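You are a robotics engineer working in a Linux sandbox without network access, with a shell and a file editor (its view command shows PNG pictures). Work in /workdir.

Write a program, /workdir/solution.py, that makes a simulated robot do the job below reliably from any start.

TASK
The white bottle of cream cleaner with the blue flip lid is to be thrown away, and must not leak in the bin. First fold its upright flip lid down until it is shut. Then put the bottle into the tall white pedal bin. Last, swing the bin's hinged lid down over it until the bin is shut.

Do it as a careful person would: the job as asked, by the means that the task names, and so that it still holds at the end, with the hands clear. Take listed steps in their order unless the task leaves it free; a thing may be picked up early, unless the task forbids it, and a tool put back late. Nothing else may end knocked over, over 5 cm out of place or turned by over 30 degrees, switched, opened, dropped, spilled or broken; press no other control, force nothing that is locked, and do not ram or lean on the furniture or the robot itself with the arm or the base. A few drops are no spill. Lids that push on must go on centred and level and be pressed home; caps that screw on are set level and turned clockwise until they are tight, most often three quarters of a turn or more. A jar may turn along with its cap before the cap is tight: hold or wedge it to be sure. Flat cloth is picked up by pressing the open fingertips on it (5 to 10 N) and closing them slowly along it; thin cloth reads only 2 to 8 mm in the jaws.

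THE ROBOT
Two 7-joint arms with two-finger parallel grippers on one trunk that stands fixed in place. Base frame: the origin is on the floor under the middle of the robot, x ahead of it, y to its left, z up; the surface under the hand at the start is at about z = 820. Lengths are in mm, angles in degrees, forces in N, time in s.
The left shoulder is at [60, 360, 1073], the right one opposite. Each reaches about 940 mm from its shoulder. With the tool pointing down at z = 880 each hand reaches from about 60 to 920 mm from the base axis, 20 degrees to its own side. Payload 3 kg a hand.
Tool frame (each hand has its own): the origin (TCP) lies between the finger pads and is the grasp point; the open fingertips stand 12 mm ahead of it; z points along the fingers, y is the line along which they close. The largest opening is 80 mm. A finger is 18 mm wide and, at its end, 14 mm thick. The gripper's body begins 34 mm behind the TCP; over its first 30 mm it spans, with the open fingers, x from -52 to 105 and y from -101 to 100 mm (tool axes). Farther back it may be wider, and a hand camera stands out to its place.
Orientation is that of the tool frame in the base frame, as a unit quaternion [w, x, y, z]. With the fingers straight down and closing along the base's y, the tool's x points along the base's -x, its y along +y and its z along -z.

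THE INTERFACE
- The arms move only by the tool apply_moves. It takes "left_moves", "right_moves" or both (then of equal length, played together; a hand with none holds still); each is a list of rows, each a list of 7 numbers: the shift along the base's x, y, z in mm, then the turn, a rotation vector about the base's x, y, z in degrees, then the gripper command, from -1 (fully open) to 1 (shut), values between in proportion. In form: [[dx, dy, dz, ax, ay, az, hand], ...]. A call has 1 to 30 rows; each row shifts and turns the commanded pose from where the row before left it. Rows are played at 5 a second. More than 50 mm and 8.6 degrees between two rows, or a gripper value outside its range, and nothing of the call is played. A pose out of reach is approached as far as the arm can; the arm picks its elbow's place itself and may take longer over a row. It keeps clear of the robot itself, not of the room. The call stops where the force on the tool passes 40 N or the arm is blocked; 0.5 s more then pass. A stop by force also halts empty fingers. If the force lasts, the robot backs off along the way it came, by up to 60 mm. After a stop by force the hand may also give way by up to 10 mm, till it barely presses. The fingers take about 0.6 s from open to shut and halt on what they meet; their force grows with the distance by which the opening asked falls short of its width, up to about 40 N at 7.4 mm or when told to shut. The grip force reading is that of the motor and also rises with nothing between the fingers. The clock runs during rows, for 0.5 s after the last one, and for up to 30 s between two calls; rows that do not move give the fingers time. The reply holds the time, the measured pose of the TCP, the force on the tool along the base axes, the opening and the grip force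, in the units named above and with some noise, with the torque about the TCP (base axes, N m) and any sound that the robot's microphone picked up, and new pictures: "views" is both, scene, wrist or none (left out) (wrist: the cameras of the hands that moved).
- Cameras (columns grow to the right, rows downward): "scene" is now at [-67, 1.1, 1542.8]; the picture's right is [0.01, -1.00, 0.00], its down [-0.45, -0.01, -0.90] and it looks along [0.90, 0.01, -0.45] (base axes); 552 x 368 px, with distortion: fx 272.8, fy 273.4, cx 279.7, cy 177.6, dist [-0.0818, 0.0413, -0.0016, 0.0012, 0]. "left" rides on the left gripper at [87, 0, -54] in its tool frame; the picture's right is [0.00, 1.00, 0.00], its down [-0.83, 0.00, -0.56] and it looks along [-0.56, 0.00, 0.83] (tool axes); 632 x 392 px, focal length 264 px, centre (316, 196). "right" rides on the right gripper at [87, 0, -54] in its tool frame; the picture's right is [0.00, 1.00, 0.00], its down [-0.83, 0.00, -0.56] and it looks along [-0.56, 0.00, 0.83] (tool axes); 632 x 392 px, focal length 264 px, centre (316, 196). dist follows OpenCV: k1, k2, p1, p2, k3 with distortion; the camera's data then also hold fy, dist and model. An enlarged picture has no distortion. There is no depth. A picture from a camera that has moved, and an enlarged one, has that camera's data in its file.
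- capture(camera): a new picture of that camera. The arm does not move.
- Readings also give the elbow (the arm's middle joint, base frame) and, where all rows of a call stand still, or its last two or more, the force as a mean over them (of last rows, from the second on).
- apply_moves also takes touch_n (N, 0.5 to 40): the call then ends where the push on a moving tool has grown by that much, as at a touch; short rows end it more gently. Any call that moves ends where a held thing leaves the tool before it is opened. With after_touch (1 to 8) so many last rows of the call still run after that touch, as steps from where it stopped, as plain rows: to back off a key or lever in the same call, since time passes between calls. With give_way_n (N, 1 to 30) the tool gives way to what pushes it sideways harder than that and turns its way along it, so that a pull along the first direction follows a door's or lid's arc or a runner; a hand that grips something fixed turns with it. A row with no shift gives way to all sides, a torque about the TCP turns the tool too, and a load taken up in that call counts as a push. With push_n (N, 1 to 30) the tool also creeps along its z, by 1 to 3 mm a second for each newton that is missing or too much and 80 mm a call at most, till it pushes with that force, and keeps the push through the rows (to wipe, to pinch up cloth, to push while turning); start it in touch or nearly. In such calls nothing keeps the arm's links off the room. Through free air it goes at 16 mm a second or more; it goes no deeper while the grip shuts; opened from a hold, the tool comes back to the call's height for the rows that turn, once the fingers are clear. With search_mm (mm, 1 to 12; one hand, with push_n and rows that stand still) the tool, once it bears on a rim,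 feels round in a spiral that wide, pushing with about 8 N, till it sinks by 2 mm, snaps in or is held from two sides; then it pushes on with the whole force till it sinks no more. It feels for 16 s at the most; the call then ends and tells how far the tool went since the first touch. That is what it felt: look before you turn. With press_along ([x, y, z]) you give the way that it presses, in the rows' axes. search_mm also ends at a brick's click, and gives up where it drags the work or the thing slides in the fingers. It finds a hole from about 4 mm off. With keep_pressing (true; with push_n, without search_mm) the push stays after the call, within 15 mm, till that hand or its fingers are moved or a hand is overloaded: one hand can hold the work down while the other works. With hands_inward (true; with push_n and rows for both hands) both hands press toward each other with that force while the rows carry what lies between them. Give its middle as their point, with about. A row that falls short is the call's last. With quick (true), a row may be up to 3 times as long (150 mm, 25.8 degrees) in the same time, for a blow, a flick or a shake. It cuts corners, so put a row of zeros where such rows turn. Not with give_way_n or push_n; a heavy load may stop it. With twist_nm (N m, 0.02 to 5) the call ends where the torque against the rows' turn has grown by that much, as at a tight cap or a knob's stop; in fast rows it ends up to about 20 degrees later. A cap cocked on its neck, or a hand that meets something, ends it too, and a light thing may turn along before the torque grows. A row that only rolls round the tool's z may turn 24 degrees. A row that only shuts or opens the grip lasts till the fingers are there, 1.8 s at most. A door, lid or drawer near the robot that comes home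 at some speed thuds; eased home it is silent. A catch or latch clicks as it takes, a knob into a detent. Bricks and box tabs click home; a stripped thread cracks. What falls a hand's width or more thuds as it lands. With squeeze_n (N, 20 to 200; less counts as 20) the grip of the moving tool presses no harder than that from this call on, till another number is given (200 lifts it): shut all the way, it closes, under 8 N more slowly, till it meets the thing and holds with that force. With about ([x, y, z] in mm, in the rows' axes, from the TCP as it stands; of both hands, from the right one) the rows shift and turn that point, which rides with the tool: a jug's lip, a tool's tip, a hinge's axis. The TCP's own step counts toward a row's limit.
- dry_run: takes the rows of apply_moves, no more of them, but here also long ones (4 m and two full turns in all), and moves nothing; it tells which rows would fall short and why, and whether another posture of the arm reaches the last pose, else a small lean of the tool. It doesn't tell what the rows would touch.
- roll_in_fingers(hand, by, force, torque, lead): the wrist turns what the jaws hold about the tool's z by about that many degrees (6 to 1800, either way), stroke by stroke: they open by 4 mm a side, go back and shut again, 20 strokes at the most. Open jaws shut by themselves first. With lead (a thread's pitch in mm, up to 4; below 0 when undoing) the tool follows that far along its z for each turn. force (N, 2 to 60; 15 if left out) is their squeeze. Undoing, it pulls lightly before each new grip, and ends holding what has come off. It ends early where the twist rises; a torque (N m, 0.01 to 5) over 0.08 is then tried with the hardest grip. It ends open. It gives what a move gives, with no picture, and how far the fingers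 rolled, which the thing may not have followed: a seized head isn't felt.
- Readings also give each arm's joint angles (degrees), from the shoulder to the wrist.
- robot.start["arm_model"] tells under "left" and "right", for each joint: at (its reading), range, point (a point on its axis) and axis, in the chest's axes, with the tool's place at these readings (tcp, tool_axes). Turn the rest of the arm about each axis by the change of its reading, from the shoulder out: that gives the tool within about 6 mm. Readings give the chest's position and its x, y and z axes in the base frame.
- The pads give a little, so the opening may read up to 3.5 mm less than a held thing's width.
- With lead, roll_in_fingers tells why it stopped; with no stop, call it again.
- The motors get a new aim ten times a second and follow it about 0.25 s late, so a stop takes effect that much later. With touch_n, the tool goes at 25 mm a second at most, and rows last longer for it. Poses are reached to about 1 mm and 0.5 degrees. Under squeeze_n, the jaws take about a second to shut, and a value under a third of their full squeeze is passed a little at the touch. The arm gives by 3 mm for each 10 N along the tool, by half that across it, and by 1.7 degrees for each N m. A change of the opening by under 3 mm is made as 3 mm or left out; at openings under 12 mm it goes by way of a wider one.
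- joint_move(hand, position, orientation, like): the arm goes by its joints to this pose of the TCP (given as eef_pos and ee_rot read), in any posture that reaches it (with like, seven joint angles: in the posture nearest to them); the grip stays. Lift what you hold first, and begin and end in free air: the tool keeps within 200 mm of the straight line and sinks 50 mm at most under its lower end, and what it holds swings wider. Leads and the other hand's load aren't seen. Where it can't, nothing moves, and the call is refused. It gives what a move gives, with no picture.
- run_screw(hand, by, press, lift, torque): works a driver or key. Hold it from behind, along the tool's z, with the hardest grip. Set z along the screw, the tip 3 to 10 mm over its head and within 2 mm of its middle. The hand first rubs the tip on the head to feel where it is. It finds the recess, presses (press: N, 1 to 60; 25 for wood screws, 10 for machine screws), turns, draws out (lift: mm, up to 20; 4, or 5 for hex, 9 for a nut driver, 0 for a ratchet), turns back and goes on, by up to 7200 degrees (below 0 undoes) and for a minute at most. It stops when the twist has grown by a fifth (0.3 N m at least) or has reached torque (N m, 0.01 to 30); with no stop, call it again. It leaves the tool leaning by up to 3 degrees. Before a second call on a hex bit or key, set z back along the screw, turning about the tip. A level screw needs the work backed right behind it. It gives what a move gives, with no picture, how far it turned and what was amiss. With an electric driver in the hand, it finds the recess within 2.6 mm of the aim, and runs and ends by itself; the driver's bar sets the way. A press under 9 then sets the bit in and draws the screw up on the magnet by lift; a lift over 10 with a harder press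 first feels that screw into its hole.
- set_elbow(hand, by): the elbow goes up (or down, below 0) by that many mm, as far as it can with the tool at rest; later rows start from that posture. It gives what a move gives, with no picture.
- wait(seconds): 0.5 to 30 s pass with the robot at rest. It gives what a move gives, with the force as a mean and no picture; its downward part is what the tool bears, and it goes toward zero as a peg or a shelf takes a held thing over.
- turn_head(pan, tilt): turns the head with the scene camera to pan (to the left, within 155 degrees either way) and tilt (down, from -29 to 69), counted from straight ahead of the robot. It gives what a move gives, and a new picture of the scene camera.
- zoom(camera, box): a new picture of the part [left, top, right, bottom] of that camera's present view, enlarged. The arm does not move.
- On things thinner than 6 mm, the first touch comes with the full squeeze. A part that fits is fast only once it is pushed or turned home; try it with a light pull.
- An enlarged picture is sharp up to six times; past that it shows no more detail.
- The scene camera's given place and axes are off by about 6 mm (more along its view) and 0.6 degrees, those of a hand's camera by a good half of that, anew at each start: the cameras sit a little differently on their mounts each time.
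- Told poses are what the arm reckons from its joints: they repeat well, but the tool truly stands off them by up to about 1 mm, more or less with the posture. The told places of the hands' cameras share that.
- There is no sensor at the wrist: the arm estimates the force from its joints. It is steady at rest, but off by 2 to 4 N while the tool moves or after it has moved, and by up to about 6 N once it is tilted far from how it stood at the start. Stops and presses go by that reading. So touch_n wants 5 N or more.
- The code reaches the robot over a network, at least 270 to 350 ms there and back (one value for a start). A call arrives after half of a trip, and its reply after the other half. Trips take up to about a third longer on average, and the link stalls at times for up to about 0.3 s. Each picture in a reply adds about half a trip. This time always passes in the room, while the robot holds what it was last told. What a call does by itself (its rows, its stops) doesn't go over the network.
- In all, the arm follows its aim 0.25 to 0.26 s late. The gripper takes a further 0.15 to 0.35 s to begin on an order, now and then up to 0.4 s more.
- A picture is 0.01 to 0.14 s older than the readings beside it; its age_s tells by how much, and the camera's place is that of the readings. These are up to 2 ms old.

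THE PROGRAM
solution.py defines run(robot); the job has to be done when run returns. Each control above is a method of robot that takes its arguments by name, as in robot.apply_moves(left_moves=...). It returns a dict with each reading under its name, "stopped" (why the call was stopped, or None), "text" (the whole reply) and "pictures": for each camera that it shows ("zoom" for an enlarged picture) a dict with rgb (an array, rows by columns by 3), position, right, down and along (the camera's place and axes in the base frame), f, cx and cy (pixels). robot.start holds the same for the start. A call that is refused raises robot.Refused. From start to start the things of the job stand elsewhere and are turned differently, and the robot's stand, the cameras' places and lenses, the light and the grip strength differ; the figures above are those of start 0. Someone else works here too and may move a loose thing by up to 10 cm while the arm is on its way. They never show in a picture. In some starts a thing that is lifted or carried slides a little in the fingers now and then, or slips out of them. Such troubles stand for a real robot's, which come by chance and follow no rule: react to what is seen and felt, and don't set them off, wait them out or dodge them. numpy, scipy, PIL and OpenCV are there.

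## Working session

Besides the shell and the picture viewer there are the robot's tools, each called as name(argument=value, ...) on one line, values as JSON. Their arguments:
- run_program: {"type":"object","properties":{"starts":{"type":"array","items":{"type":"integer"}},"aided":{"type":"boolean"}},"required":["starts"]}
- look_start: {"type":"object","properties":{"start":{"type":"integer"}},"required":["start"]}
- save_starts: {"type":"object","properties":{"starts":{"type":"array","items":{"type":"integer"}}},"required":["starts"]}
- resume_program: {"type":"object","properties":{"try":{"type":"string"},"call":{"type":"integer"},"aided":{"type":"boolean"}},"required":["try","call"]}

Start 0 reads:
t: 0.0
left_eef_pos: [451.9, 360.1, 1306.1]
left_ee_rot: [0.0, 0.0, 1.0, 0.0]
left_wrist_force: [0.0, 0.0, 0.0]
left_wrist_torque: [0.0, 0.0, 0.0]
left_grip_width: 80.1
left_grasp_force: 0.0
left_joint angles: [4.8, -27.0, -3.4, 111.1, -1.6, 95.9, 1.6]
left_elbow: [-9.9, 371.0, 1392.0]
right_eef_pos: [573.1, -360.0, 1306.1]
right_ee_rot: [0.0, 0.0, 1.0, 0.0]
right_wrist_force: [0.0, 0.0, 0.0]
right_wrist_torque: [0.0, 0.0, 0.0]
right_grip_width: 80.1
right_grasp_force: 0.1
right_joint angles: [3.0, -5.7, -2.8, 90.5, -0.3, 95.3, 0.2]
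right_elbow: [110.0, -360.9, 1396.0]
chest position: [0.0, 0.0, 1073.1]
chest axes: [[1.0, 0.0, 0.0], [0.0, 1.0, 0.0], [0.0, 0.0, 1.0]]
head pan, tilt: [0.7, 26.4]
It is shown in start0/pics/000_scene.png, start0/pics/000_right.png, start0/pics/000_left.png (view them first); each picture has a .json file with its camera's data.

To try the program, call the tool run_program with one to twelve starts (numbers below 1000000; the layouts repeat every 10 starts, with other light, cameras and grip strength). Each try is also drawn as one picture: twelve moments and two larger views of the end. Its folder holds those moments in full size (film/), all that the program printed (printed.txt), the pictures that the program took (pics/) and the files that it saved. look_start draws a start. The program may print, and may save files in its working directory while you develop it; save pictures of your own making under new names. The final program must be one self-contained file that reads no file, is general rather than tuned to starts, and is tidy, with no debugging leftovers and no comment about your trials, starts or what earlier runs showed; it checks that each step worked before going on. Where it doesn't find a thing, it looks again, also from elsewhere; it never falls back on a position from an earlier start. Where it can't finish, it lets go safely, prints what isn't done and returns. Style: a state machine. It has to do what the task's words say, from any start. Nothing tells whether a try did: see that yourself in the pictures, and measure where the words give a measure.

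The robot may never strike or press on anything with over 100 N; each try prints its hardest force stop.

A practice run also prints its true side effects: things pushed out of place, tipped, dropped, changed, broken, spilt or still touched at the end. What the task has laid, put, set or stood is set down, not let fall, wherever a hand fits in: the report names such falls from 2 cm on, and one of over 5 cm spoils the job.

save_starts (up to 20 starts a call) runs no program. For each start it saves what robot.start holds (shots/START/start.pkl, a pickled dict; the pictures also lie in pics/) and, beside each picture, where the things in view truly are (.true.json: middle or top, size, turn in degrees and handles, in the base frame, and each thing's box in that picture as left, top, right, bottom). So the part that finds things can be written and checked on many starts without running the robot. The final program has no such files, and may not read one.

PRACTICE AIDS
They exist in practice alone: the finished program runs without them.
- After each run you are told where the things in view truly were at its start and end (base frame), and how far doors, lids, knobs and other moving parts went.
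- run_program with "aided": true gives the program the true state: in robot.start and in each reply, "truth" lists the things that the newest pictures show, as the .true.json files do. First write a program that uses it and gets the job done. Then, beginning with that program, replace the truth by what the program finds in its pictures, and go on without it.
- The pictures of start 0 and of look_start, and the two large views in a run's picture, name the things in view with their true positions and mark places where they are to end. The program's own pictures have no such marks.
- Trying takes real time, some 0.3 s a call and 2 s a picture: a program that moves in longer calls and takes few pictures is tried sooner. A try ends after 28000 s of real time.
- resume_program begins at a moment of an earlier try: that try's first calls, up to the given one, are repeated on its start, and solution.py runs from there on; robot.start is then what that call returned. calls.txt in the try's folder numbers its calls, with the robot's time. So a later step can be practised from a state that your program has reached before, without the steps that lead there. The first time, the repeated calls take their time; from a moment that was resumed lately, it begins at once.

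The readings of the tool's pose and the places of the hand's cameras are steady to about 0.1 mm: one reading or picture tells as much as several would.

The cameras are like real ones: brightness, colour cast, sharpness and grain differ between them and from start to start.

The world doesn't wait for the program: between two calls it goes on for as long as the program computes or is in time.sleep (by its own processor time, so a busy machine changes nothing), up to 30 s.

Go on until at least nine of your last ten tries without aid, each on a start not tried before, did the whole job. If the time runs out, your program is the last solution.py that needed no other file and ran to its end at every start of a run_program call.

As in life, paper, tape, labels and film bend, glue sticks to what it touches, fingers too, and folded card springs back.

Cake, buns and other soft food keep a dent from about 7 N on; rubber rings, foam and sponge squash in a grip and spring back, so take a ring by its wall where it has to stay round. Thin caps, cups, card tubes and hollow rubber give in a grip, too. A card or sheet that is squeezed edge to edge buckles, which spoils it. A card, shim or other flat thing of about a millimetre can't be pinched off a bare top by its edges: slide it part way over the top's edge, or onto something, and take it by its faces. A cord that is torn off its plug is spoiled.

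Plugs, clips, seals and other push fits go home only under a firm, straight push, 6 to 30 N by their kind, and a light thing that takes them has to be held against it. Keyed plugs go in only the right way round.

```bash
cd /workdir; ls -laR . | head -50; cat start0/pics/*.json; nproc; python3 -V; pip list 2>/dev/null | head -50
```

```text
.:
total 16
drwxr-xr-x  4 agent agent 4096 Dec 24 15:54 .
drwxr-xr-x 22 root  root  4096 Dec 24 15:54 ..
drwxr-xr-x  2 agent agent 4096 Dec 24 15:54 pics
drwxr-xr-x  3 agent agent 4096 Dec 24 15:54 start0

./pics:
total 8
drwxr-xr-x 2 agent agent 4096 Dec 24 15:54 .
drwxr-xr-x 4 agent agent 4096 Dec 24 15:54 ..

./start0:
total 12
drwxr-xr-x 3 agent agent 4096 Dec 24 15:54 .
drwxr-xr-x 4 agent agent 4096 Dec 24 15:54 ..
drwxr-xr-x 2 agent agent 4096 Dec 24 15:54 pics

./start0/pics:
total 928
drwxr-xr-x 2 agent agent   4096 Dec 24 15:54 .
drwxr-xr-x 3 agent agent   4096 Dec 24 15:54 ..
-rw-r--r-- 1 agent agent    190 Jan  1  1970 000_left.json
-rw-r--r-- 1 agent agent 346656 Jan  1  1970 000_left.png
-rw-r--r-- 1 agent agent    191 Jan  1  1970 000_right.json
-rw-r--r-- 1 agent agent 313387 Jan  1  1970 000_right.png
-rw-r--r-- 1 agent agent    273 Jan  1  1970 000_scene.json
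-rw-r--r-- 1 agent agent 263503 Jan  1  1970 000_scene.png
{"position": [365.6, 359.9, 1359.9], "right": [-0.0011, 1.0, -0.0009], "down": [0.8264, 0.0015, 0.563], "along": [0.563, -0.0, -0.8264], "f": 264.3, "cx": 316.0, "cy": 196.0, "age_s": 0.031}{"position": [486.0, -359.4, 1359.8], "right": [-0.001, 1.0, -0.0006], "down": [0.8265, 0.0012, 0.5628], "along": [0.5628, 0.0, -0.8265], "f": 264.3, "cx": 316.0, "cy": 196.0, "age_s": 0.027}{"position": [-67.0, 1.1, 1542.8], "right": [0.0117, -0.9999, 0.0], "down": [-0.4451, -0.0052, -0.8955], "along": [0.8954, 0.0105, -0.4451], "f": 272.8, "cx": 279.7, "cy": 177.6, "fy": 273.4, "dist": [-0.0818, 0.0413, -0.0016, 0.0012, 0], "model": "radial", "age_s": 0.026}2
Python 3.13.15
```

View /workdir/start0/pics/000_scene.png

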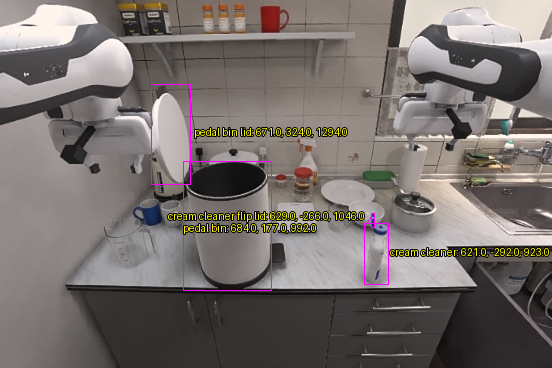

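View /workdir/start0/pics/000_right.png

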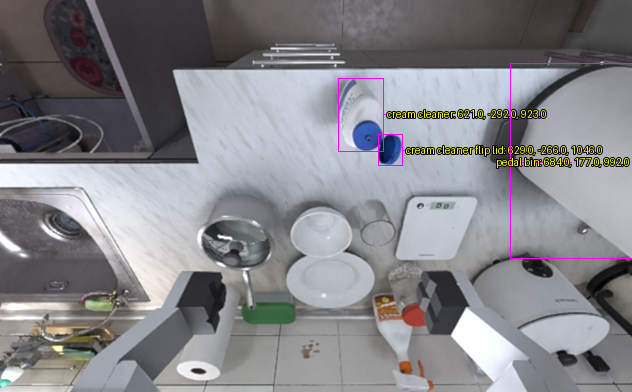

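View /workdir/start0/pics/000_left.png

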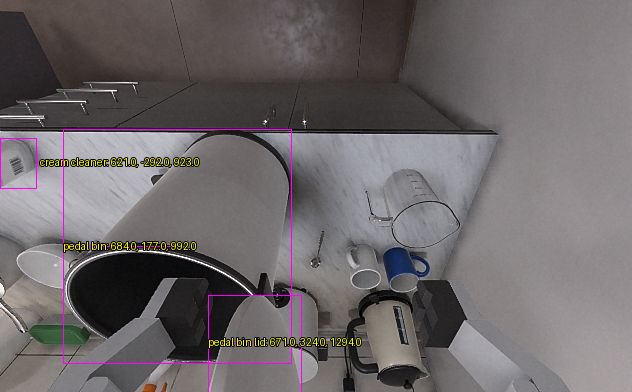

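save_starts(starts=[0,1,2,3,4,5,6,7,8,9,10,11,12,13,14,15,16,17,18,19])

```text
shots/0: start.pkl, pics/000_scene.true.json, pics/000_right.true.json, pics/000_left.true.json
shots/1: start.pkl, pics/000_scene.true.json, pics/000_right.true.json, pics/000_left.true.json
shots/2: start.pkl, pics/000_scene.true.json, pics/000_right.true.json, pics/000_left.true.json
shots/3: start.pkl, pics/000_scene.true.json, pics/000_right.true.json, pics/000_left.true.json
shots/4: start.pkl, pics/000_scene.true.json, pics/000_right.true.json, pics/000_left.true.json
shots/5: start.pkl, pics/000_scene.true.json, pics/000_right.true.json, pics/000_left.true.json
shots/6: start.pkl, pics/000_scene.true.json, pics/000_right.true.json, pics/000_left.true.json
shots/7: start.pkl, pics/000_scene.true.json, pics/000_right.true.json, pics/000_left.true.json
shots/8: start.pkl, pics/000_scene.true.json, pics/000_right.true.json, pics/000_left.true.json
shots/9: start.pkl, pics/000_scene.true.json, pics/000_right.true.json, pics/000_left.true.json
shots/10: start.pkl, pics/000_scene.true.json, pics/000_right.true.json, pics/000_left.true.json
shots/11: start.pkl, pics/000_scene.true.json, pics/000_right.true.json, pics/000_left.true.json
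shots/12: start.pkl, pics/000_scene.true.json, pics/000_right.true.json, pics/000_left.true.json
shots/13: start.pkl, pics/000_scene.true.json, pics/000_right.true.json, pics/000_left.true.json
shots/14: start.pkl, pics/000_scene.true.json, pics/000_right.true.json, pics/000_left.true.json
shots/15: start.pkl, pics/000_scene.true.json, pics/000_right.true.json, pics/000_left.true.json
shots/16: start.pkl, pics/000_scene.true.json, pics/000_right.true.json, pics/000_left.true.json
shots/17: start.pkl, pics/000_scene.true.json, pics/000_right.true.json, pics/000_left.true.json
shots/18: start.pkl, pics/000_scene.true.json, pics/000_right.true.json, pics/000_left.true.json
shots/19: start.pkl, pics/000_scene.true.json, pics/000_right.true.json, pics/000_left.true.json
```

```bash
cd /workdir; ls -R shots | head -30; cat shots/0/pics/*scene*.true.json; python3 -c "
import pickle
d=pickle.load(open('shots/0/start.pkl','rb'))
for k,v in d.items():
    if k!='pictures': print(k,v)
for k,v in d['pictures'].items(): print(k,{a:b for a,b in v.items() if a!='rgb'})
"; python3 -c "import cv2,scipy,numpy;print(cv2.__version__,scipy.__version__,numpy.__version__)"
```

```text
shots:
0
1
10
11
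12
13
14
15
16
17
18
19
2
3
4
5
6
7
8
9

shots/0:
pics
start.pkl

shots/0/pics:
000_left.json
000_left.png
000_left.true.json
{"time_s": 0.0, "things": [{"name": "cream cleaner flip lid", "centre": [629.0, -266.0, 1046.0], "handles": [[629.0, -266.0, 1068.0]], "moves": "turns", "axis": [-0.95, 0.3, 0.0], "pivot": [627.0, -273.0, 1027.0], "now": 100.0, "shut_open": [0.0, 150.0], "box": [371, 213, 374, 227]}, {"name": "cream cleaner", "centre": [621.0, -292.0, 923.0], "size": [80.0, 46.0, 205.0], "yaw": -17.0, "tilt": 0, "foot_top_z": [820.0, 1025.0], "box": [364, 223, 388, 284]}, {"name": "pedal bin", "centre": [684.0, 177.0, 992.0], "size": [250.0, 250.0, 345.0], "yaw": 5.0, "tilt": 0, "foot_top_z": [820.0, 1165.0], "box": [183, 161, 271, 290]}, {"name": "pedal bin lid", "centre": [671.0, 324.0, 1294.0], "handles": [[671.0, 322.0, 1430.0]], "moves": "turns", "axis": [-1.0, -0.09, 0.0], "pivot": [673.0, 302.0, 1169.0], "now": 94.0, "shut_open": [0.0, 94.0], "box": [151, 84, 190, 184]}]}stopped None
text t: 0.0
left_eef_pos: [451.9, 360.1, 1306.1]
left_ee_rot: [0.0, 0.0, 1.0, 0.0]
left_wrist_force: [0.0, 0.0, 0.0]
left_wrist_torque: [0.0, 0.0, 0.0]
left_grip_width: 80.1
left_grasp_force: 0.0
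left_joint angles: [4.8, -27.0, -3.4, 111.1, -1.6, 95.9, 1.6]
left_elbow: [-9.9, 371.0, 1392.0]
right_eef_pos: [573.1, -360.0, 1306.1]
right_ee_rot: [0.0, 0.0, 1.0, 0.0]
right_wrist_force: [0.0, 0.0, 0.0]
right_wrist_torque: [0.0, 0.0, 0.0]
right_grip_width: 80.1
right_grasp_force: 0.1
right_joint angles: [3.0, -5.7, -2.8, 90.5, -0.3, 95.3, 0.2]
right_elbow: [110.0, -360.9, 1396.0]
chest position: [0.0, 0.0, 1073.1]
chest axes: [[1.0, 0.0, 0.0], [0.0, 1.0, 0.0], [0.0, 0.0, 1.0]]
head pan, tilt: [0.7, 26.4]
t 0.0
left_eef_pos [451.9, 360.1, 1306.1]
left_ee_rot [0.0, 0.0, 1.0, 0.0]
left_wrist_force [0.0, 0.0, 0.0]
left_wrist_torque [0.0, 0.0, 0.0]
left_grip_width 80.1
left_grasp_force 0.0
left_joint angles [4.8, -27.0, -3.4, 111.1, -1.6, 95.9, 1.6]
left_elbow [-9.9, 371.0, 1392.0]
right_eef_pos [573.1, -360.0, 1306.1]
right_ee_rot [0.0, 0.0, 1.0, 0.0]
right_wrist_force [0.0, 0.0, 0.0]
right_wrist_torque [0.0, 0.0, 0.0]
right_grip_width 80.1
right_grasp_force 0.1
right_joint angles [3.0, -5.7, -2.8, 90.5, -0.3, 95.3, 0.2]
right_elbow [110.0, -360.9, 1396.0]
chest position [0.0, 0.0, 1073.1]
chest axes [[1.0, 0.0, 0.0], [0.0, 1.0, 0.0], [0.0, 0.0, 1.0]]
head pan, tilt [0.7, 26.4]
arm_model {'left': {'at': [4.8, -27.02, -3.42, 111.11, -1.55, 95.86, 1.6], 'range': [[-164.0, 164.0], [-99.0, 99.0], [-164.0, 164.0], [6.0, 174.0], [-164.0, 164.0], [-33.0, 179.0], [-209.0, 119.0]], 'point': [[60.0, 360.0, 0.0], [60.0, 360.0, 0.0], [-83.0, 372.0, 281.5], [-9.5, 370.8, 318.9], [364.0, 362.6, 440.2], [364.0, 362.6, 440.2], [451.9, 360.2, 333.2]], 'axis': [[0.0, 0.0, -1.0], [0.0837, 0.9965, 0.0], [0.4527, -0.038, -0.8909], [0.0306, 0.9992, -0.0271], [-0.9944, 0.0276, -0.1021], [0.0278, 0.9996, -0.0002], [0.0, 0.0002, 1.0]], 'slides': [False, False, False, False, False, False, False], 'tcp':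 [451.9, 360.2, 233.2], 'tool_axes': [[-1.0, -0.0002, 0.0], [-0.0002, 1.0, -0.0002], [0.0, -0.0002, -1.0]]}, 'right': {'at': [3.04, -5.75, -2.8, 90.47, -0.28, 95.29, 0.22], 'range': [[-164.0, 164.0], [-99.0, 99.0], [-164.0, 164.0], [6.0, 174.0], [-164.0, 164.0], [-33.0, 179.0], [-209.0, 119.0]], 'point': [[60.0, -360.0, 0.0], [60.0, -360.0, 0.0], [28.4, -361.7, 314.4], [110.5, -361.4, 322.7], [485.3, -360.3, 440.1], [485.3, -360.3, 440.1], [573.2, -360.0, 333.1]], 'axis': [[0.0, 0.0, 1.0], [-0.053, 0.9986, 0.0], [-0.1, -0.0053, 0.995], [-0.0043, 1.0, 0.0049], [0.9958, 0.0039, 0.0919], [-0.0039, 1.0, 0.0], [-0.0003, 0.0, -1.0]], 'slides': [False, False, False, False, False, False, False], 'tcp': [573.2, -360.0, 233.1], 'tool_axes': [[-1.0, 0.0, 0.0003], [0.0, 1.0, 0.0], [-0.0003, 0.0, -1.0]]}}
scene {'position': array([-6.7000e+01,  1.1000e+00,  1.5428e+03]), 'right': array([ 0.0117, -0.9999,  0.    ]), 'down': array([-0.4451, -0.0052, -0.8955]), 'along': array([ 0.8954,  0.0105, -0.4451]), 'f': 272.8, 'cx': 279.7, 'cy': 177.6, 'fy': 273.4, 'dist': array([-0.0818,  0.0413, -0.0016,  0.0012,  0.    ]), 'model': 'radial', 'age_s': 0.026}
right {'position': array([ 486. , -359.4, 1359.8]), 'right': array([-1.e-03,  1.e+00, -6.e-04]), 'down': array([0.8265, 0.0012, 0.5628]), 'along': array([ 0.5628,  0.    , -0.8265]), 'f': 264.3, 'cx': 316.0, 'cy': 196.0, 'age_s': 0.027}
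left {'position': array([ 365.6,  359.9, 1359.9]), 'right': array([-1.1e-03,  1.0e+00, -9.0e-04]), 'down': array([0.8264, 0.0015, 0.563 ]), 'along': array([ 0.563 , -0.    , -0.8264]), 'f': 264.3, 'cx': 316.0, 'cy': 196.0, 'age_s': 0.031}
4.12.0 1.16.1 2.3.5
```

```bash
cd /workdir; cat > summ.py <<'E'
import json,pickle,glob
for s in range(20):
    d=pickle.load(open(f'shots/{s}/start.pkl','rb'))
    T={}
    for c in ('scene','left','right'):
        for t in json.load(open(f'shots/{s}/pics/000_{c}.true.json'))['things']: T.setdefault(t['name'],t)
    print('==',s,d['left_eef_pos'],d['right_eef_pos'],d['chest position'],d['head pan, tilt'],d['pictures']['scene']['position'],d['pictures']['scene']['f'])
    for n,t in T.items(): print('   ',n,{k:v for k,v in t.items() if k not in('name','box','moves','tilt')})
E
python3 summ.py
python3 -c "
from PIL import Image
W=Image.new('RGB',(552*3,368*4))
for s in range(12):
    W.paste(Image.open(f'shots/{s}/pics/000_scene.png'),((s%3)*552,(s//3)*368))
W.save('m.png')
"
```

```text
== 0 [451.9, 360.1, 1306.1] [573.1, -360.0, 1306.1] [0.0, 0.0, 1073.1] [0.7, 26.4] [-6.7000e+01  1.1000e+00  1.5428e+03] 272.8
    cream cleaner flip lid {'centre': [629.0, -266.0, 1046.0], 'handles': [[629.0, -266.0, 1068.0]], 'axis': [-0.95, 0.3, 0.0], 'pivot': [627.0, -273.0, 1027.0], 'now': 100.0, 'shut_open': [0.0, 150.0]}
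    cream cleaner {'centre': [621.0, -292.0, 923.0], 'size': [80.0, 46.0, 205.0], 'yaw': -17.0, 'foot_top_z': [820.0, 1025.0]}
    pedal bin {'centre': [684.0, 177.0, 992.0], 'size': [250.0, 250.0, 345.0], 'yaw': 5.0, 'foot_top_z': [820.0, 1165.0]}
    pedal bin lid {'centre': [671.0, 324.0, 1294.0], 'handles': [[671.0, 322.0, 1430.0]], 'axis': [-1.0, -0.09, 0.0], 'pivot': [673.0, 302.0, 1169.0], 'now': 94.0, 'shut_open': [0.0, 94.0]}
== 1 [573.0, 359.9, 1306.6] [573.3, -359.6, 1306.0] [-0.0, -0.2, 1073.0] [6.9, 22.5] [ -66.6   11.7 1549.4] 284.0
    cream cleaner flip lid {'centre': [744.0, -149.0, 1046.0], 'handles': [[744.0, -149.0, 1068.0]], 'axis': [-0.31, 0.95, 0.0], 'pivot': [737.0, -152.0, 1027.0], 'now': 100.0, 'shut_open': [0.0, 150.0]}
    cream cleaner {'centre': [718.0, -158.0, 923.0], 'size': [80.0, 46.0, 205.0], 'yaw': -72.0, 'foot_top_z': [820.0, 1025.0]}
    pedal bin {'centre': [742.0, 44.0, 992.0], 'size': [250.0, 250.0, 345.0], 'yaw': -176.0, 'foot_top_z': [820.0, 1165.0]}
    pedal bin lid {'centre': [752.0, -104.0, 1294.0], 'handles': [[752.0, -101.0, 1430.0]], 'axis': [1.0, 0.07, 0.0], 'pivot': [750.0, -81.0, 1169.0], 'now': 94.0, 'shut_open': [0.0, 94.0]}
== 2 [573.2, 360.0, 1306.4] [573.1, -360.0, 1306.3] [0.1, -0.0, 1073.2] [4.1, 29.9] [ -68.7    6.8 1536.8] 267.6
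    cream cleaner flip lid {'centre': [420.0, -313.0, 1046.0], 'handles': [[420.0, -313.0, 1068.0]], 'axis': [0.94, -0.33, 0.0], 'pivot': [422.0, -306.0, 1027.0], 'now': 100.0, 'shut_open': [0.0, 150.0]}
    cream cleaner {'centre': [429.0, -287.0, 923.0], 'size': [80.0, 46.0, 205.0], 'yaw': 161.0, 'foot_top_z': [820.0, 1025.0]}
    pedal bin {'centre': [500.0, 140.0, 992.0], 'size': [250.0, 250.0, 345.0], 'yaw': -90.0, 'foot_top_z': [820.0, 1165.0]}
    pedal bin lid {'centre': [648.0, 140.0, 1294.0], 'handles': [[645.0, 140.0, 1430.0]], 'axis': [0.0, 1.0, 0.0], 'pivot': [625.0, 140.0, 1169.0], 'now': 94.0, 'shut_open': [0.0, 94.0]}
    spice jar {'centre': [875.0, 253.0, 1620.0], 'size': [43.0, 43.0, 100.0], 'yaw': -82.0, 'foot_top_z': [1570.0, 1670.0]}
    kettle lid {'centre': [881.0, 545.0, 1035.0], 'handles': [[880.0, 561.0, 1058.0]], 'axis': [1.0, 0.0, 0.0], 'pivot': [880.0, 486.0, 1035.0], 'now': -0.0, 'shut_open': [0.0, 82.0]}
== 3 [573.1, 359.7, 1306.1] [573.0, -359.7, 1305.8] [0.2, -0.0, 1072.9] [3.6, 30.3] [ -68.8    6.  1536.2] 280.6
    cream cleaner flip lid {'centre': [472.0, -211.0, 1046.0], 'handles': [[472.0, -211.0, 1068.0]], 'axis': [0.73, -0.69, 0.0], 'pivot': [477.0, -206.0, 1027.0], 'now': 100.0, 'shut_open': [0.0, 150.0]}
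    cream cleaner {'centre': [491.0, -191.0, 923.0], 'size': [80.0, 46.0, 205.0], 'yaw': 137.0, 'foot_top_z': [820.0, 1025.0]}
    pedal bin {'centre': [500.0, 190.0, 992.0], 'size': [250.0, 250.0, 345.0], 'yaw': -90.0, 'foot_top_z': [820.0, 1165.0]}
    pedal bin lid {'centre': [648.0, 190.0, 1294.0], 'handles': [[645.0, 190.0, 1430.0]], 'axis': [0.0, 1.0, 0.0], 'pivot': [625.0, 190.0, 1169.0], 'now': 94.0, 'shut_open': [0.0, 94.0]}
    saucepan lid {'centre': [632.0, -550.0, 935.0], 'size': [180.0, 180.0, 58.0], 'yaw': 0.0, 'foot_top_z': [906.0, 965.0], 'handles': [[632.0, -550.0, 958.0]]}
    spice jar {'centre': [875.0, 303.0, 1620.0], 'size': [43.0, 43.0, 100.0], 'yaw': -82.0, 'foot_top_z': [1570.0, 1670.0]}
    rice cooker lid {'centre': [883.0, 250.0, 1035.0], 'size': [240.0, 236.0, 63.0], 'yaw': -90.0, 'foot_top_z': [1003.0, 1066.0], 'handles': [[883.0, 250.0, 1058.0]]}
== 4 [573.2, 360.2, 1306.1] [573.2, -359.6, 1305.9] [0.0, -0.0, 1072.9] [6.1, 27.9] [ -68.1   10.2 1540.3] 224.8
    cream cleaner flip lid {'centre': [716.0, -317.0, 1046.0], 'handles': [[716.0, -317.0, 1068.0]], 'axis': [0.91, -0.41, 0.0], 'pivot': [719.0, -310.0, 1027.0], 'now': 100.0, 'shut_open': [0.0, 150.0]}
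    cream cleaner {'centre': [727.0, -292.0, 923.0], 'size': [80.0, 46.0, 205.0], 'yaw': 156.0, 'foot_top_z': [820.0, 1025.0]}
    pedal bin {'centre': [670.0, 237.0, 992.0], 'size': [250.0, 250.0, 345.0], 'yaw': -96.0, 'foot_top_z': [820.0, 1165.0]}
    pedal bin lid {'centre': [817.0, 221.0, 1294.0], 'handles': [[814.0, 222.0, 1430.0]], 'axis': [0.11, 0.99, 0.0], 'pivot': [794.0, 224.0, 1169.0], 'now': 94.0, 'shut_open': [0.0, 94.0]}
== 5 [572.9, 360.4, 1305.9] [573.2, -360.2, 1306.0] [-0.0, 0.0, 1072.9] [-1.0, 29.4] [ -68.3   -1.7 1537.7] 255.7
    cream cleaner flip lid {'centre': [495.0, -189.0, 1046.0], 'handles': [[494.0, -189.0, 1068.0]], 'axis': [0.44, -0.9, 0.0], 'pivot': [501.0, -186.0, 1027.0], 'now': 100.0, 'shut_open': [0.0, 150.0]}
    cream cleaner {'centre': [519.0, -177.0, 923.0], 'size': [80.0, 46.0, 205.0], 'yaw': 116.0, 'foot_top_z': [820.0, 1025.0]}
    pedal bin {'centre': [700.0, 190.0, 992.0], 'size': [250.0, 250.0, 345.0], 'yaw': -90.0, 'foot_top_z': [820.0, 1165.0]}
    pedal bin lid {'centre': [848.0, 190.0, 1294.0], 'handles': [[845.0, 190.0, 1430.0]], 'axis': [0.0, 1.0, 0.0], 'pivot': [825.0, 190.0, 1169.0], 'now': 94.0, 'shut_open': [0.0, 94.0]}
== 6 [573.2, 360.1, 1306.1] [573.5, -360.4, 1305.7] [0.2, 0.1, 1072.9] [1.1, 29.1] [ -68.1    1.9 1538.2] 256.0
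    cream cleaner flip lid {'centre': [717.0, -219.0, 1046.0], 'handles': [[717.0, -219.0, 1068.0]], 'axis': [0.64, 0.77, 0.0], 'pivot': [711.0, -215.0, 1027.0], 'now': 100.0, 'shut_open': [0.0, 150.0]}
    cream cleaner {'centre': [696.0, -202.0, 923.0], 'size': [80.0, 46.0, 205.0], 'yaw': -129.0, 'foot_top_z': [820.0, 1025.0]}
    pedal bin {'centre': [680.0, 86.0, 992.0], 'size': [250.0, 250.0, 345.0], 'yaw': -11.0, 'foot_top_z': [820.0, 1165.0]}
    pedal bin lid {'centre': [707.0, 231.0, 1294.0], 'handles': [[706.0, 229.0, 1430.0]], 'axis': [-0.98, 0.18, 0.0], 'pivot': [703.0, 209.0, 1169.0], 'now': 94.0, 'shut_open': [0.0, 94.0]}
== 7 [573.1, 360.4, 1306.4] [573.1, -360.0, 1306.3] [-0.1, -0.0, 1073.0] [-7.2, 34.6] [ -71.6  -11.7 1529.2] 221.1
    cream cleaner flip lid {'centre': [459.0, -282.0, 1046.0], 'handles': [[459.0, -282.0, 1068.0]], 'axis': [0.79, -0.61, 0.0], 'pivot': [464.0, -276.0, 1027.0], 'now': 100.0, 'shut_open': [0.0, 150.0]}
    cream cleaner {'centre': [476.0, -260.0, 923.0], 'size': [80.0, 46.0, 205.0], 'yaw': 142.0, 'foot_top_z': [820.0, 1025.0]}
    pedal bin {'centre': [484.0, 119.0, 992.0], 'size': [250.0, 250.0, 345.0], 'yaw': 176.0, 'foot_top_z': [820.0, 1165.0]}
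    pedal bin lid {'centre': [475.0, -29.0, 1294.0], 'handles': [[475.0, -26.0, 1430.0]], 'axis': [1.0, -0.06, 0.0], 'pivot': [476.0, -6.0, 1169.0], 'now': 94.0, 'shut_open': [0.0, 94.0]}
== 8 [573.2, 360.1, 1306.2] [572.5, -359.8, 1306.5] [-0.0, -0.0, 1072.9] [-2.3, 32.9] [ -70.    -3.8 1531.9] 224.5
    cream cleaner flip lid {'centre': [396.0, -29.0, 1046.0], 'handles': [[396.0, -29.0, 1068.0]], 'axis': [-0.79, -0.61, 0.0], 'pivot': [401.0, -35.0, 1027.0], 'now': 100.0, 'shut_open': [0.0, 150.0]}
    cream cleaner {'centre': [413.0, -51.0, 923.0], 'size': [80.0, 46.0, 205.0], 'yaw': 38.0, 'foot_top_z': [820.0, 1025.0]}
    pedal bin {'centre': [550.0, 140.0, 992.0], 'size': [250.0, 250.0, 345.0], 'yaw': -90.0, 'foot_top_z': [820.0, 1165.0]}
    pedal bin lid {'centre': [698.0, 140.0, 1294.0], 'handles': [[695.0, 140.0, 1430.0]], 'axis': [0.0, 1.0, 0.0], 'pivot': [675.0, 140.0, 1169.0], 'now': 94.0, 'shut_open': [0.0, 94.0]}
== 9 [572.9, 359.9, 1305.7] [572.7, -359.7, 1306.4] [0.2, -0.1, 1072.9] [9.7, 32.4] [ -71.1   15.9 1532.7] 222.1
    cream cleaner flip lid {'centre': [467.0, -176.0, 1046.0], 'handles': [[466.0, -176.0, 1068.0]], 'axis': [-0.36, -0.93, 0.0], 'pivot': [473.0, -179.0, 1027.0], 'now': 100.0, 'shut_open': [0.0, 150.0]}
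    cream cleaner {'centre': [492.0, -186.0, 923.0], 'size': [80.0, 46.0, 205.0], 'yaw': 69.0, 'foot_top_z': [820.0, 1025.0]}
    pedal bin {'centre': [600.0, 140.0, 992.0], 'size': [250.0, 250.0, 345.0], 'yaw': -90.0, 'foot_top_z': [820.0, 1165.0]}
    pedal bin lid {'centre': [748.0, 140.0, 1294.0], 'handles': [[745.0, 140.0, 1430.0]], 'axis': [0.0, 1.0, 0.0], 'pivot': [725.0, 140.0, 1169.0], 'now': 94.0, 'shut_open': [0.0, 94.0]}
== 10 [451.9, 360.4, 1306.4] [573.2, -359.7, 1306.1] [0.2, -0.1, 1073.1] [7.5, 27.2] [ -68.1   12.7 1541.5] 244.0
    cream cleaner flip lid {'centre': [629.0, -266.0, 1046.0], 'handles': [[629.0, -266.0, 1068.0]], 'axis': [-0.95, 0.3, 0.0], 'pivot': [627.0, -273.0, 1027.0], 'now': 100.0, 'shut_open': [0.0, 150.0]}
    cream cleaner {'centre': [621.0, -292.0, 923.0], 'size': [80.0, 46.0, 205.0], 'yaw': -17.0, 'foot_top_z': [820.0, 1025.0]}
    pedal bin {'centre': [684.0, 177.0, 992.0], 'size': [250.0, 250.0, 345.0], 'yaw': 5.0, 'foot_top_z': [820.0, 1165.0]}
    pedal bin lid {'centre': [671.0, 324.0, 1294.0], 'handles': [[671.0, 322.0, 1430.0]], 'axis': [-1.0, -0.09, 0.0], 'pivot': [673.0, 302.0, 1169.0], 'now': 94.0, 'shut_open': [0.0, 94.0]}
== 11 [573.1, 359.9, 1306.3] [573.3, -360.0, 1306.1] [0.2, 0.0, 1073.1] [-6.0, 29.6] [ -68.8  -10.1 1537.4] 259.2
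    cream cleaner flip lid {'centre': [744.0, -149.0, 1046.0], 'handles': [[744.0, -149.0, 1068.0]], 'axis': [-0.31, 0.95, 0.0], 'pivot': [737.0, -152.0, 1027.0], 'now': 100.0, 'shut_open': [0.0, 150.0]}
    cream cleaner {'centre': [718.0, -158.0, 923.0], 'size': [80.0, 46.0, 205.0], 'yaw': -72.0, 'foot_top_z': [820.0, 1025.0]}
    pedal bin {'centre': [742.0, 44.0, 992.0], 'size': [250.0, 250.0, 345.0], 'yaw': -176.0, 'foot_top_z': [820.0, 1165.0]}
    pedal bin lid {'centre': [752.0, -104.0, 1294.0], 'handles': [[752.0, -101.0, 1430.0]], 'axis': [1.0, 0.07, 0.0], 'pivot': [750.0, -81.0, 1169.0], 'now': 94.0, 'shut_open': [0.0, 94.0]}
== 12 [573.2, 360.4, 1306.0] [573.0, -360.1, 1307.2] [0.0, -0.1, 1073.0] [5.6, 32.0] [ -69.9    9.2 1533.4] 268.3
    cream cleaner flip lid {'centre': [420.0, -313.0, 1046.0], 'handles': [[420.0, -313.0, 1068.0]], 'axis': [0.94, -0.33, 0.0], 'pivot': [422.0, -306.0, 1027.0], 'now': 100.0, 'shut_open': [0.0, 150.0]}
    cream cleaner {'centre': [429.0, -287.0, 923.0], 'size': [80.0, 46.0, 205.0], 'yaw': 161.0, 'foot_top_z': [820.0, 1025.0]}
    pedal bin {'centre': [500.0, 140.0, 992.0], 'size': [250.0, 250.0, 345.0], 'yaw': -90.0, 'foot_top_z': [820.0, 1165.0]}
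    pedal bin lid {'centre': [648.0, 140.0, 1294.0], 'handles': [[645.0, 140.0, 1430.0]], 'axis': [0.0, 1.0, 0.0], 'pivot': [625.0, 140.0, 1169.0], 'now': 94.0, 'shut_open': [0.0, 94.0]}
    spice jar {'centre': [875.0, 253.0, 1620.0], 'size': [43.0, 43.0, 100.0], 'yaw': -82.0, 'foot_top_z': [1570.0, 1670.0]}
    kettle lid {'centre': [881.0, 545.0, 1035.0], 'handles': [[880.0, 561.0, 1058.0]], 'axis': [1.0, 0.0, 0.0], 'pivot': [880.0, 486.0, 1035.0], 'now': -0.0, 'shut_open': [0.0, 82.0]}
== 13 [573.2, 359.8, 1306.1] [573.3, -360.2, 1306.2] [0.1, -0.0, 1072.9] [2.8, 31.4] [ -69.3    4.7 1534.3] 250.6
    cream cleaner flip lid {'centre': [472.0, -211.0, 1046.0], 'handles': [[472.0, -211.0, 1068.0]], 'axis': [0.73, -0.69, 0.0], 'pivot': [477.0, -206.0, 1027.0], 'now': 100.0, 'shut_open': [0.0, 150.0]}
    cream cleaner {'centre': [491.0, -191.0, 923.0], 'size': [80.0, 46.0, 205.0], 'yaw': 137.0, 'foot_top_z': [820.0, 1025.0]}
    pedal bin {'centre': [500.0, 190.0, 992.0], 'size': [250.0, 250.0, 345.0], 'yaw': -90.0, 'foot_top_z': [820.0, 1165.0]}
    pedal bin lid {'centre': [648.0, 190.0, 1294.0], 'handles': [[645.0, 190.0, 1430.0]], 'axis': [0.0, 1.0, 0.0], 'pivot': [625.0, 190.0, 1169.0], 'now': 94.0, 'shut_open': [0.0, 94.0]}
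    saucepan lid {'centre': [632.0, -550.0, 935.0], 'size': [180.0, 180.0, 58.0], 'yaw': 0.0, 'foot_top_z': [906.0, 965.0], 'handles': [[632.0, -550.0, 958.0]]}
    spice jar {'centre': [875.0, 303.0, 1620.0], 'size': [43.0, 43.0, 100.0], 'yaw': -82.0, 'foot_top_z': [1570.0, 1670.0]}
    rice cooker lid {'centre': [883.0, 250.0, 1035.0], 'size': [240.0, 236.0, 63.0], 'yaw': -90.0, 'foot_top_z': [1003.0, 1066.0], 'handles': [[883.0, 250.0, 1058.0]]}
== 14 [573.2, 359.8, 1305.5] [573.4, -360.8, 1306.3] [-0.2, -0.1, 1072.9] [-4.3, 24.5] [ -66.7   -7.4 1546.1] 235.2
    cream cleaner flip lid {'centre': [716.0, -317.0, 1046.0], 'handles': [[716.0, -317.0, 1068.0]], 'axis': [0.91, -0.41, 0.0], 'pivot': [719.0, -310.0, 1027.0], 'now': 100.0, 'shut_open': [0.0, 150.0]}
    cream cleaner {'centre': [727.0, -292.0, 923.0], 'size': [80.0, 46.0, 205.0], 'yaw': 156.0, 'foot_top_z': [820.0, 1025.0]}
    pedal bin {'centre': [670.0, 237.0, 992.0], 'size': [250.0, 250.0, 345.0], 'yaw': -96.0, 'foot_top_z': [820.0, 1165.0]}
    pedal bin lid {'centre': [817.0, 221.0, 1294.0], 'handles': [[814.0, 222.0, 1430.0]], 'axis': [0.11, 0.99, 0.0], 'pivot': [794.0, 224.0, 1169.0], 'now': 94.0, 'shut_open': [0.0, 94.0]}
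== 15 [573.3, 359.9, 1306.4] [573.0, -359.8, 1305.8] [-0.1, 0.2, 1073.1] [-4.2, 27.7] [ -67.7   -7.  1540.5] 280.6
    cream cleaner flip lid {'centre': [495.0, -189.0, 1046.0], 'handles': [[494.0, -189.0, 1068.0]], 'axis': [0.44, -0.9, 0.0], 'pivot': [501.0, -186.0, 1027.0], 'now': 100.0, 'shut_open': [0.0, 150.0]}
    cream cleaner {'centre': [519.0, -177.0, 923.0], 'size': [80.0, 46.0, 205.0], 'yaw': 116.0, 'foot_top_z': [820.0, 1025.0]}
    pedal bin {'centre': [700.0, 190.0, 992.0], 'size': [250.0, 250.0, 345.0], 'yaw': -90.0, 'foot_top_z': [820.0, 1165.0]}
    pedal bin lid {'centre': [848.0, 190.0, 1294.0], 'handles': [[845.0, 190.0, 1430.0]], 'axis': [0.0, 1.0, 0.0], 'pivot': [825.0, 190.0, 1169.0], 'now': 94.0, 'shut_open': [0.0, 94.0]}
== 16 [573.1, 360.1, 1305.2] [573.4, -360.1, 1306.3] [0.2, 0.0, 1073.0] [12.8, 25.9] [ -69.2   21.5 1543.6] 243.4
    cream cleaner flip lid {'centre': [717.0, -219.0, 1046.0], 'handles': [[717.0, -219.0, 1068.0]], 'axis': [0.64, 0.77, 0.0], 'pivot': [711.0, -215.0, 1027.0], 'now': 100.0, 'shut_open': [0.0, 150.0]}
    cream cleaner {'centre': [696.0, -202.0, 923.0], 'size': [80.0, 46.0, 205.0], 'yaw': -129.0, 'foot_top_z': [820.0, 1025.0]}
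    pedal bin {'centre': [680.0, 86.0, 992.0], 'size': [250.0, 250.0, 345.0], 'yaw': -11.0, 'foot_top_z': [820.0, 1165.0]}
    pedal bin lid {'centre': [707.0, 231.0, 1294.0], 'handles': [[706.0, 229.0, 1430.0]], 'axis': [-0.98, 0.18, 0.0], 'pivot': [703.0, 209.0, 1169.0], 'now': 94.0, 'shut_open': [0.0, 94.0]}
== 17 [573.3, 359.9, 1306.1] [573.8, -359.8, 1305.7] [-0.2, 0.0, 1073.2] [10.5, 35.7] [ -73.2   16.8 1527.3] 228.2
    cream cleaner flip lid {'centre': [459.0, -282.0, 1046.0], 'handles': [[459.0, -282.0, 1068.0]], 'axis': [0.79, -0.61, 0.0], 'pivot': [464.0, -276.0, 1027.0], 'now': 100.0, 'shut_open': [0.0, 150.0]}
    cream cleaner {'centre': [476.0, -260.0, 923.0], 'size': [80.0, 46.0, 205.0], 'yaw': 142.0, 'foot_top_z': [820.0, 1025.0]}
    pedal bin {'centre': [484.0, 119.0, 992.0], 'size': [250.0, 250.0, 345.0], 'yaw': 176.0, 'foot_top_z': [820.0, 1165.0]}
    pedal bin lid {'centre': [475.0, -29.0, 1294.0], 'handles': [[475.0, -26.0, 1430.0]], 'axis': [1.0, -0.06, 0.0], 'pivot': [476.0, -6.0, 1169.0], 'now': 94.0, 'shut_open': [0.0, 94.0]}
== 18 [573.2, 360.3, 1306.5] [573.3, -359.5, 1305.8] [-0.0, 0.0, 1073.1] [2.2, 30.2] [ -68.7    3.6 1536.3] 274.4
    cream cleaner flip lid {'centre': [396.0, -29.0, 1046.0], 'handles': [[396.0, -29.0, 1068.0]], 'axis': [-0.79, -0.61, 0.0], 'pivot': [401.0, -35.0, 1027.0], 'now': 100.0, 'shut_open': [0.0, 150.0]}
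    cream cleaner {'centre': [413.0, -51.0, 923.0], 'size': [80.0, 46.0, 205.0], 'yaw': 38.0, 'foot_top_z': [820.0, 1025.0]}
    pedal bin {'centre': [550.0, 140.0, 992.0], 'size': [250.0, 250.0, 345.0], 'yaw': -90.0, 'foot_top_z': [820.0, 1165.0]}
    pedal bin lid {'centre': [698.0, 140.0, 1294.0], 'handles': [[695.0, 140.0, 1430.0]], 'axis': [0.0, 1.0, 0.0], 'pivot': [675.0, 140.0, 1169.0], 'now': 94.0, 'shut_open': [0.0, 94.0]}
== 19 [573.0, 360.0, 1306.7] [573.3, -360.2, 1305.9] [0.0, -0.0, 1073.0] [9.4, 31.8] [ -70.6   15.5 1533.8] 254.1
    cream cleaner flip lid {'centre': [467.0, -176.0, 1046.0], 'handles': [[466.0, -176.0, 1068.0]], 'axis': [-0.36, -0.93, 0.0], 'pivot': [473.0, -179.0, 1027.0], 'now': 100.0, 'shut_open': [0.0, 150.0]}
    cream cleaner {'centre': [492.0, -186.0, 923.0], 'size': [80.0, 46.0, 205.0], 'yaw': 69.0, 'foot_top_z': [820.0, 1025.0]}
    pedal bin {'centre': [600.0, 140.0, 992.0], 'size': [250.0, 250.0, 345.0], 'yaw': -90.0, 'foot_top_z': [820.0, 1165.0]}
    pedal bin lid {'centre': [748.0, 140.0, 1294.0], 'handles': [[745.0, 140.0, 1430.0]], 'axis': [0.0, 1.0, 0.0], 'pivot': [725.0, 140.0, 1169.0], 'now': 94.0, 'shut_open': [0.0, 94.0]}
```

View /workdir/m.png

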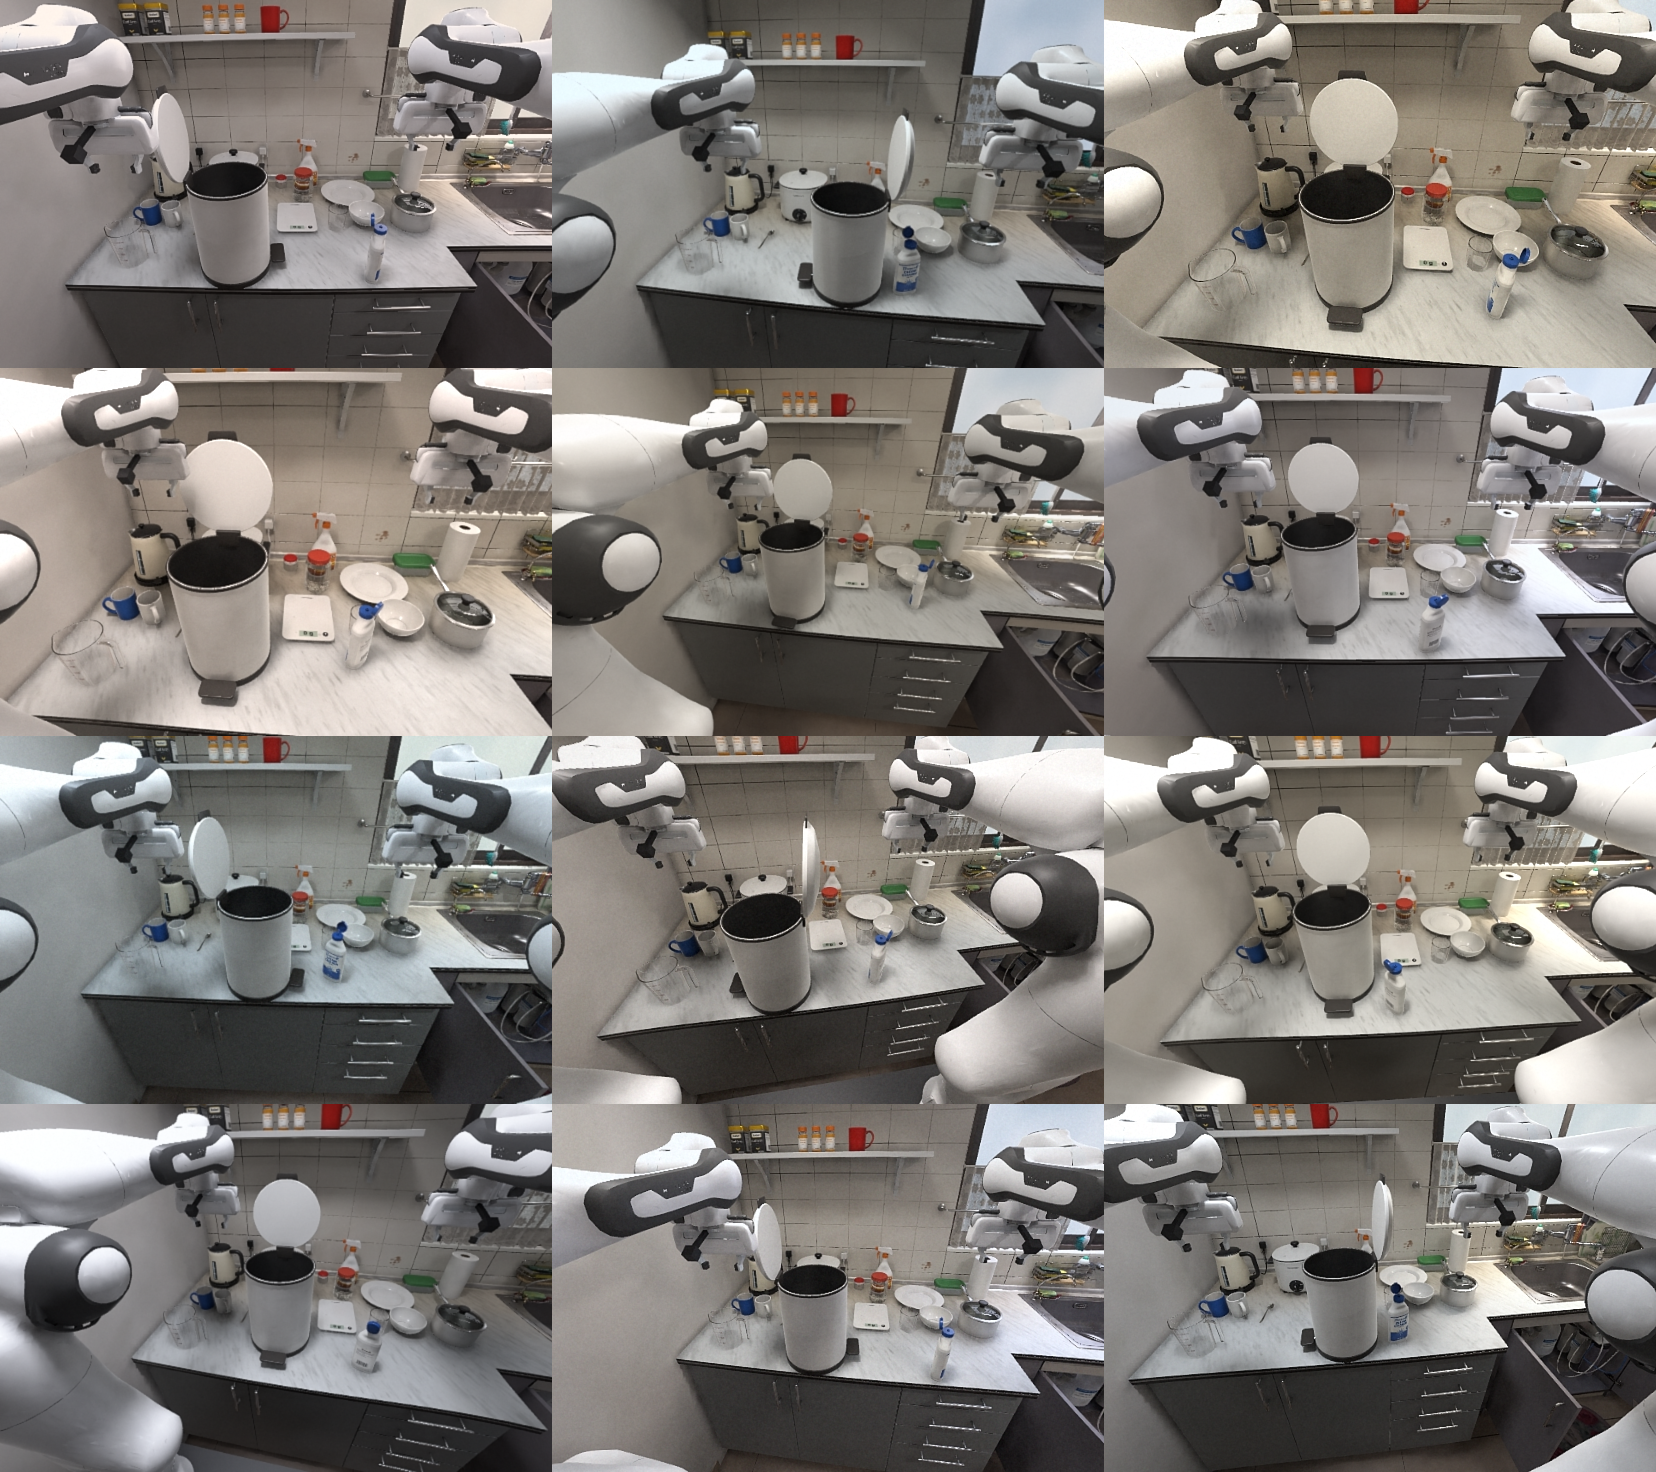

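```bash
cd /workdir; cat > solution.py <<'E'
import numpy as np
def proj(c,p):
    d=np.array(p)-c['position']; z=d@c['along']
    return c['cx']+c['f']*(d@c['right'])/z, c['cy']+c['f']*(d@c['down'])/z
def run(robot):
    T={t['name']:t for t in robot.start['truth']}
    print(robot.start['truth'])
    P=robot.start['pictures']
    def z(cam,p,r):
        u,v=proj(P[cam],p)
        try:
            o=robot.zoom(camera=cam,box=[int(u-r*1.5),int(v-r),int(u+r*1.5),int(v+r)])
            print(o['text'], {k:(v if k!='rgb' else v.shape) for k,v in o['pictures']['zoom'].items()})
        except robot.Refused as e: print('refused',e)
    z('scene',np.array(T['cream cleaner']['centre'])+[0,0,30],45)
    z('right',T['cream cleaner flip lid']['pivot'],35)
    z('scene',T['pedal bin lid']['pivot'],60)
    z('scene',T['pedal bin lid']['handles'][0],30)
    z('scene',np.array(robot.start['right_eef_pos'])+[0,0,80],55)
    o=robot.wait(seconds=0.5); print(o.keys())
E
```

```text
(no output)
```

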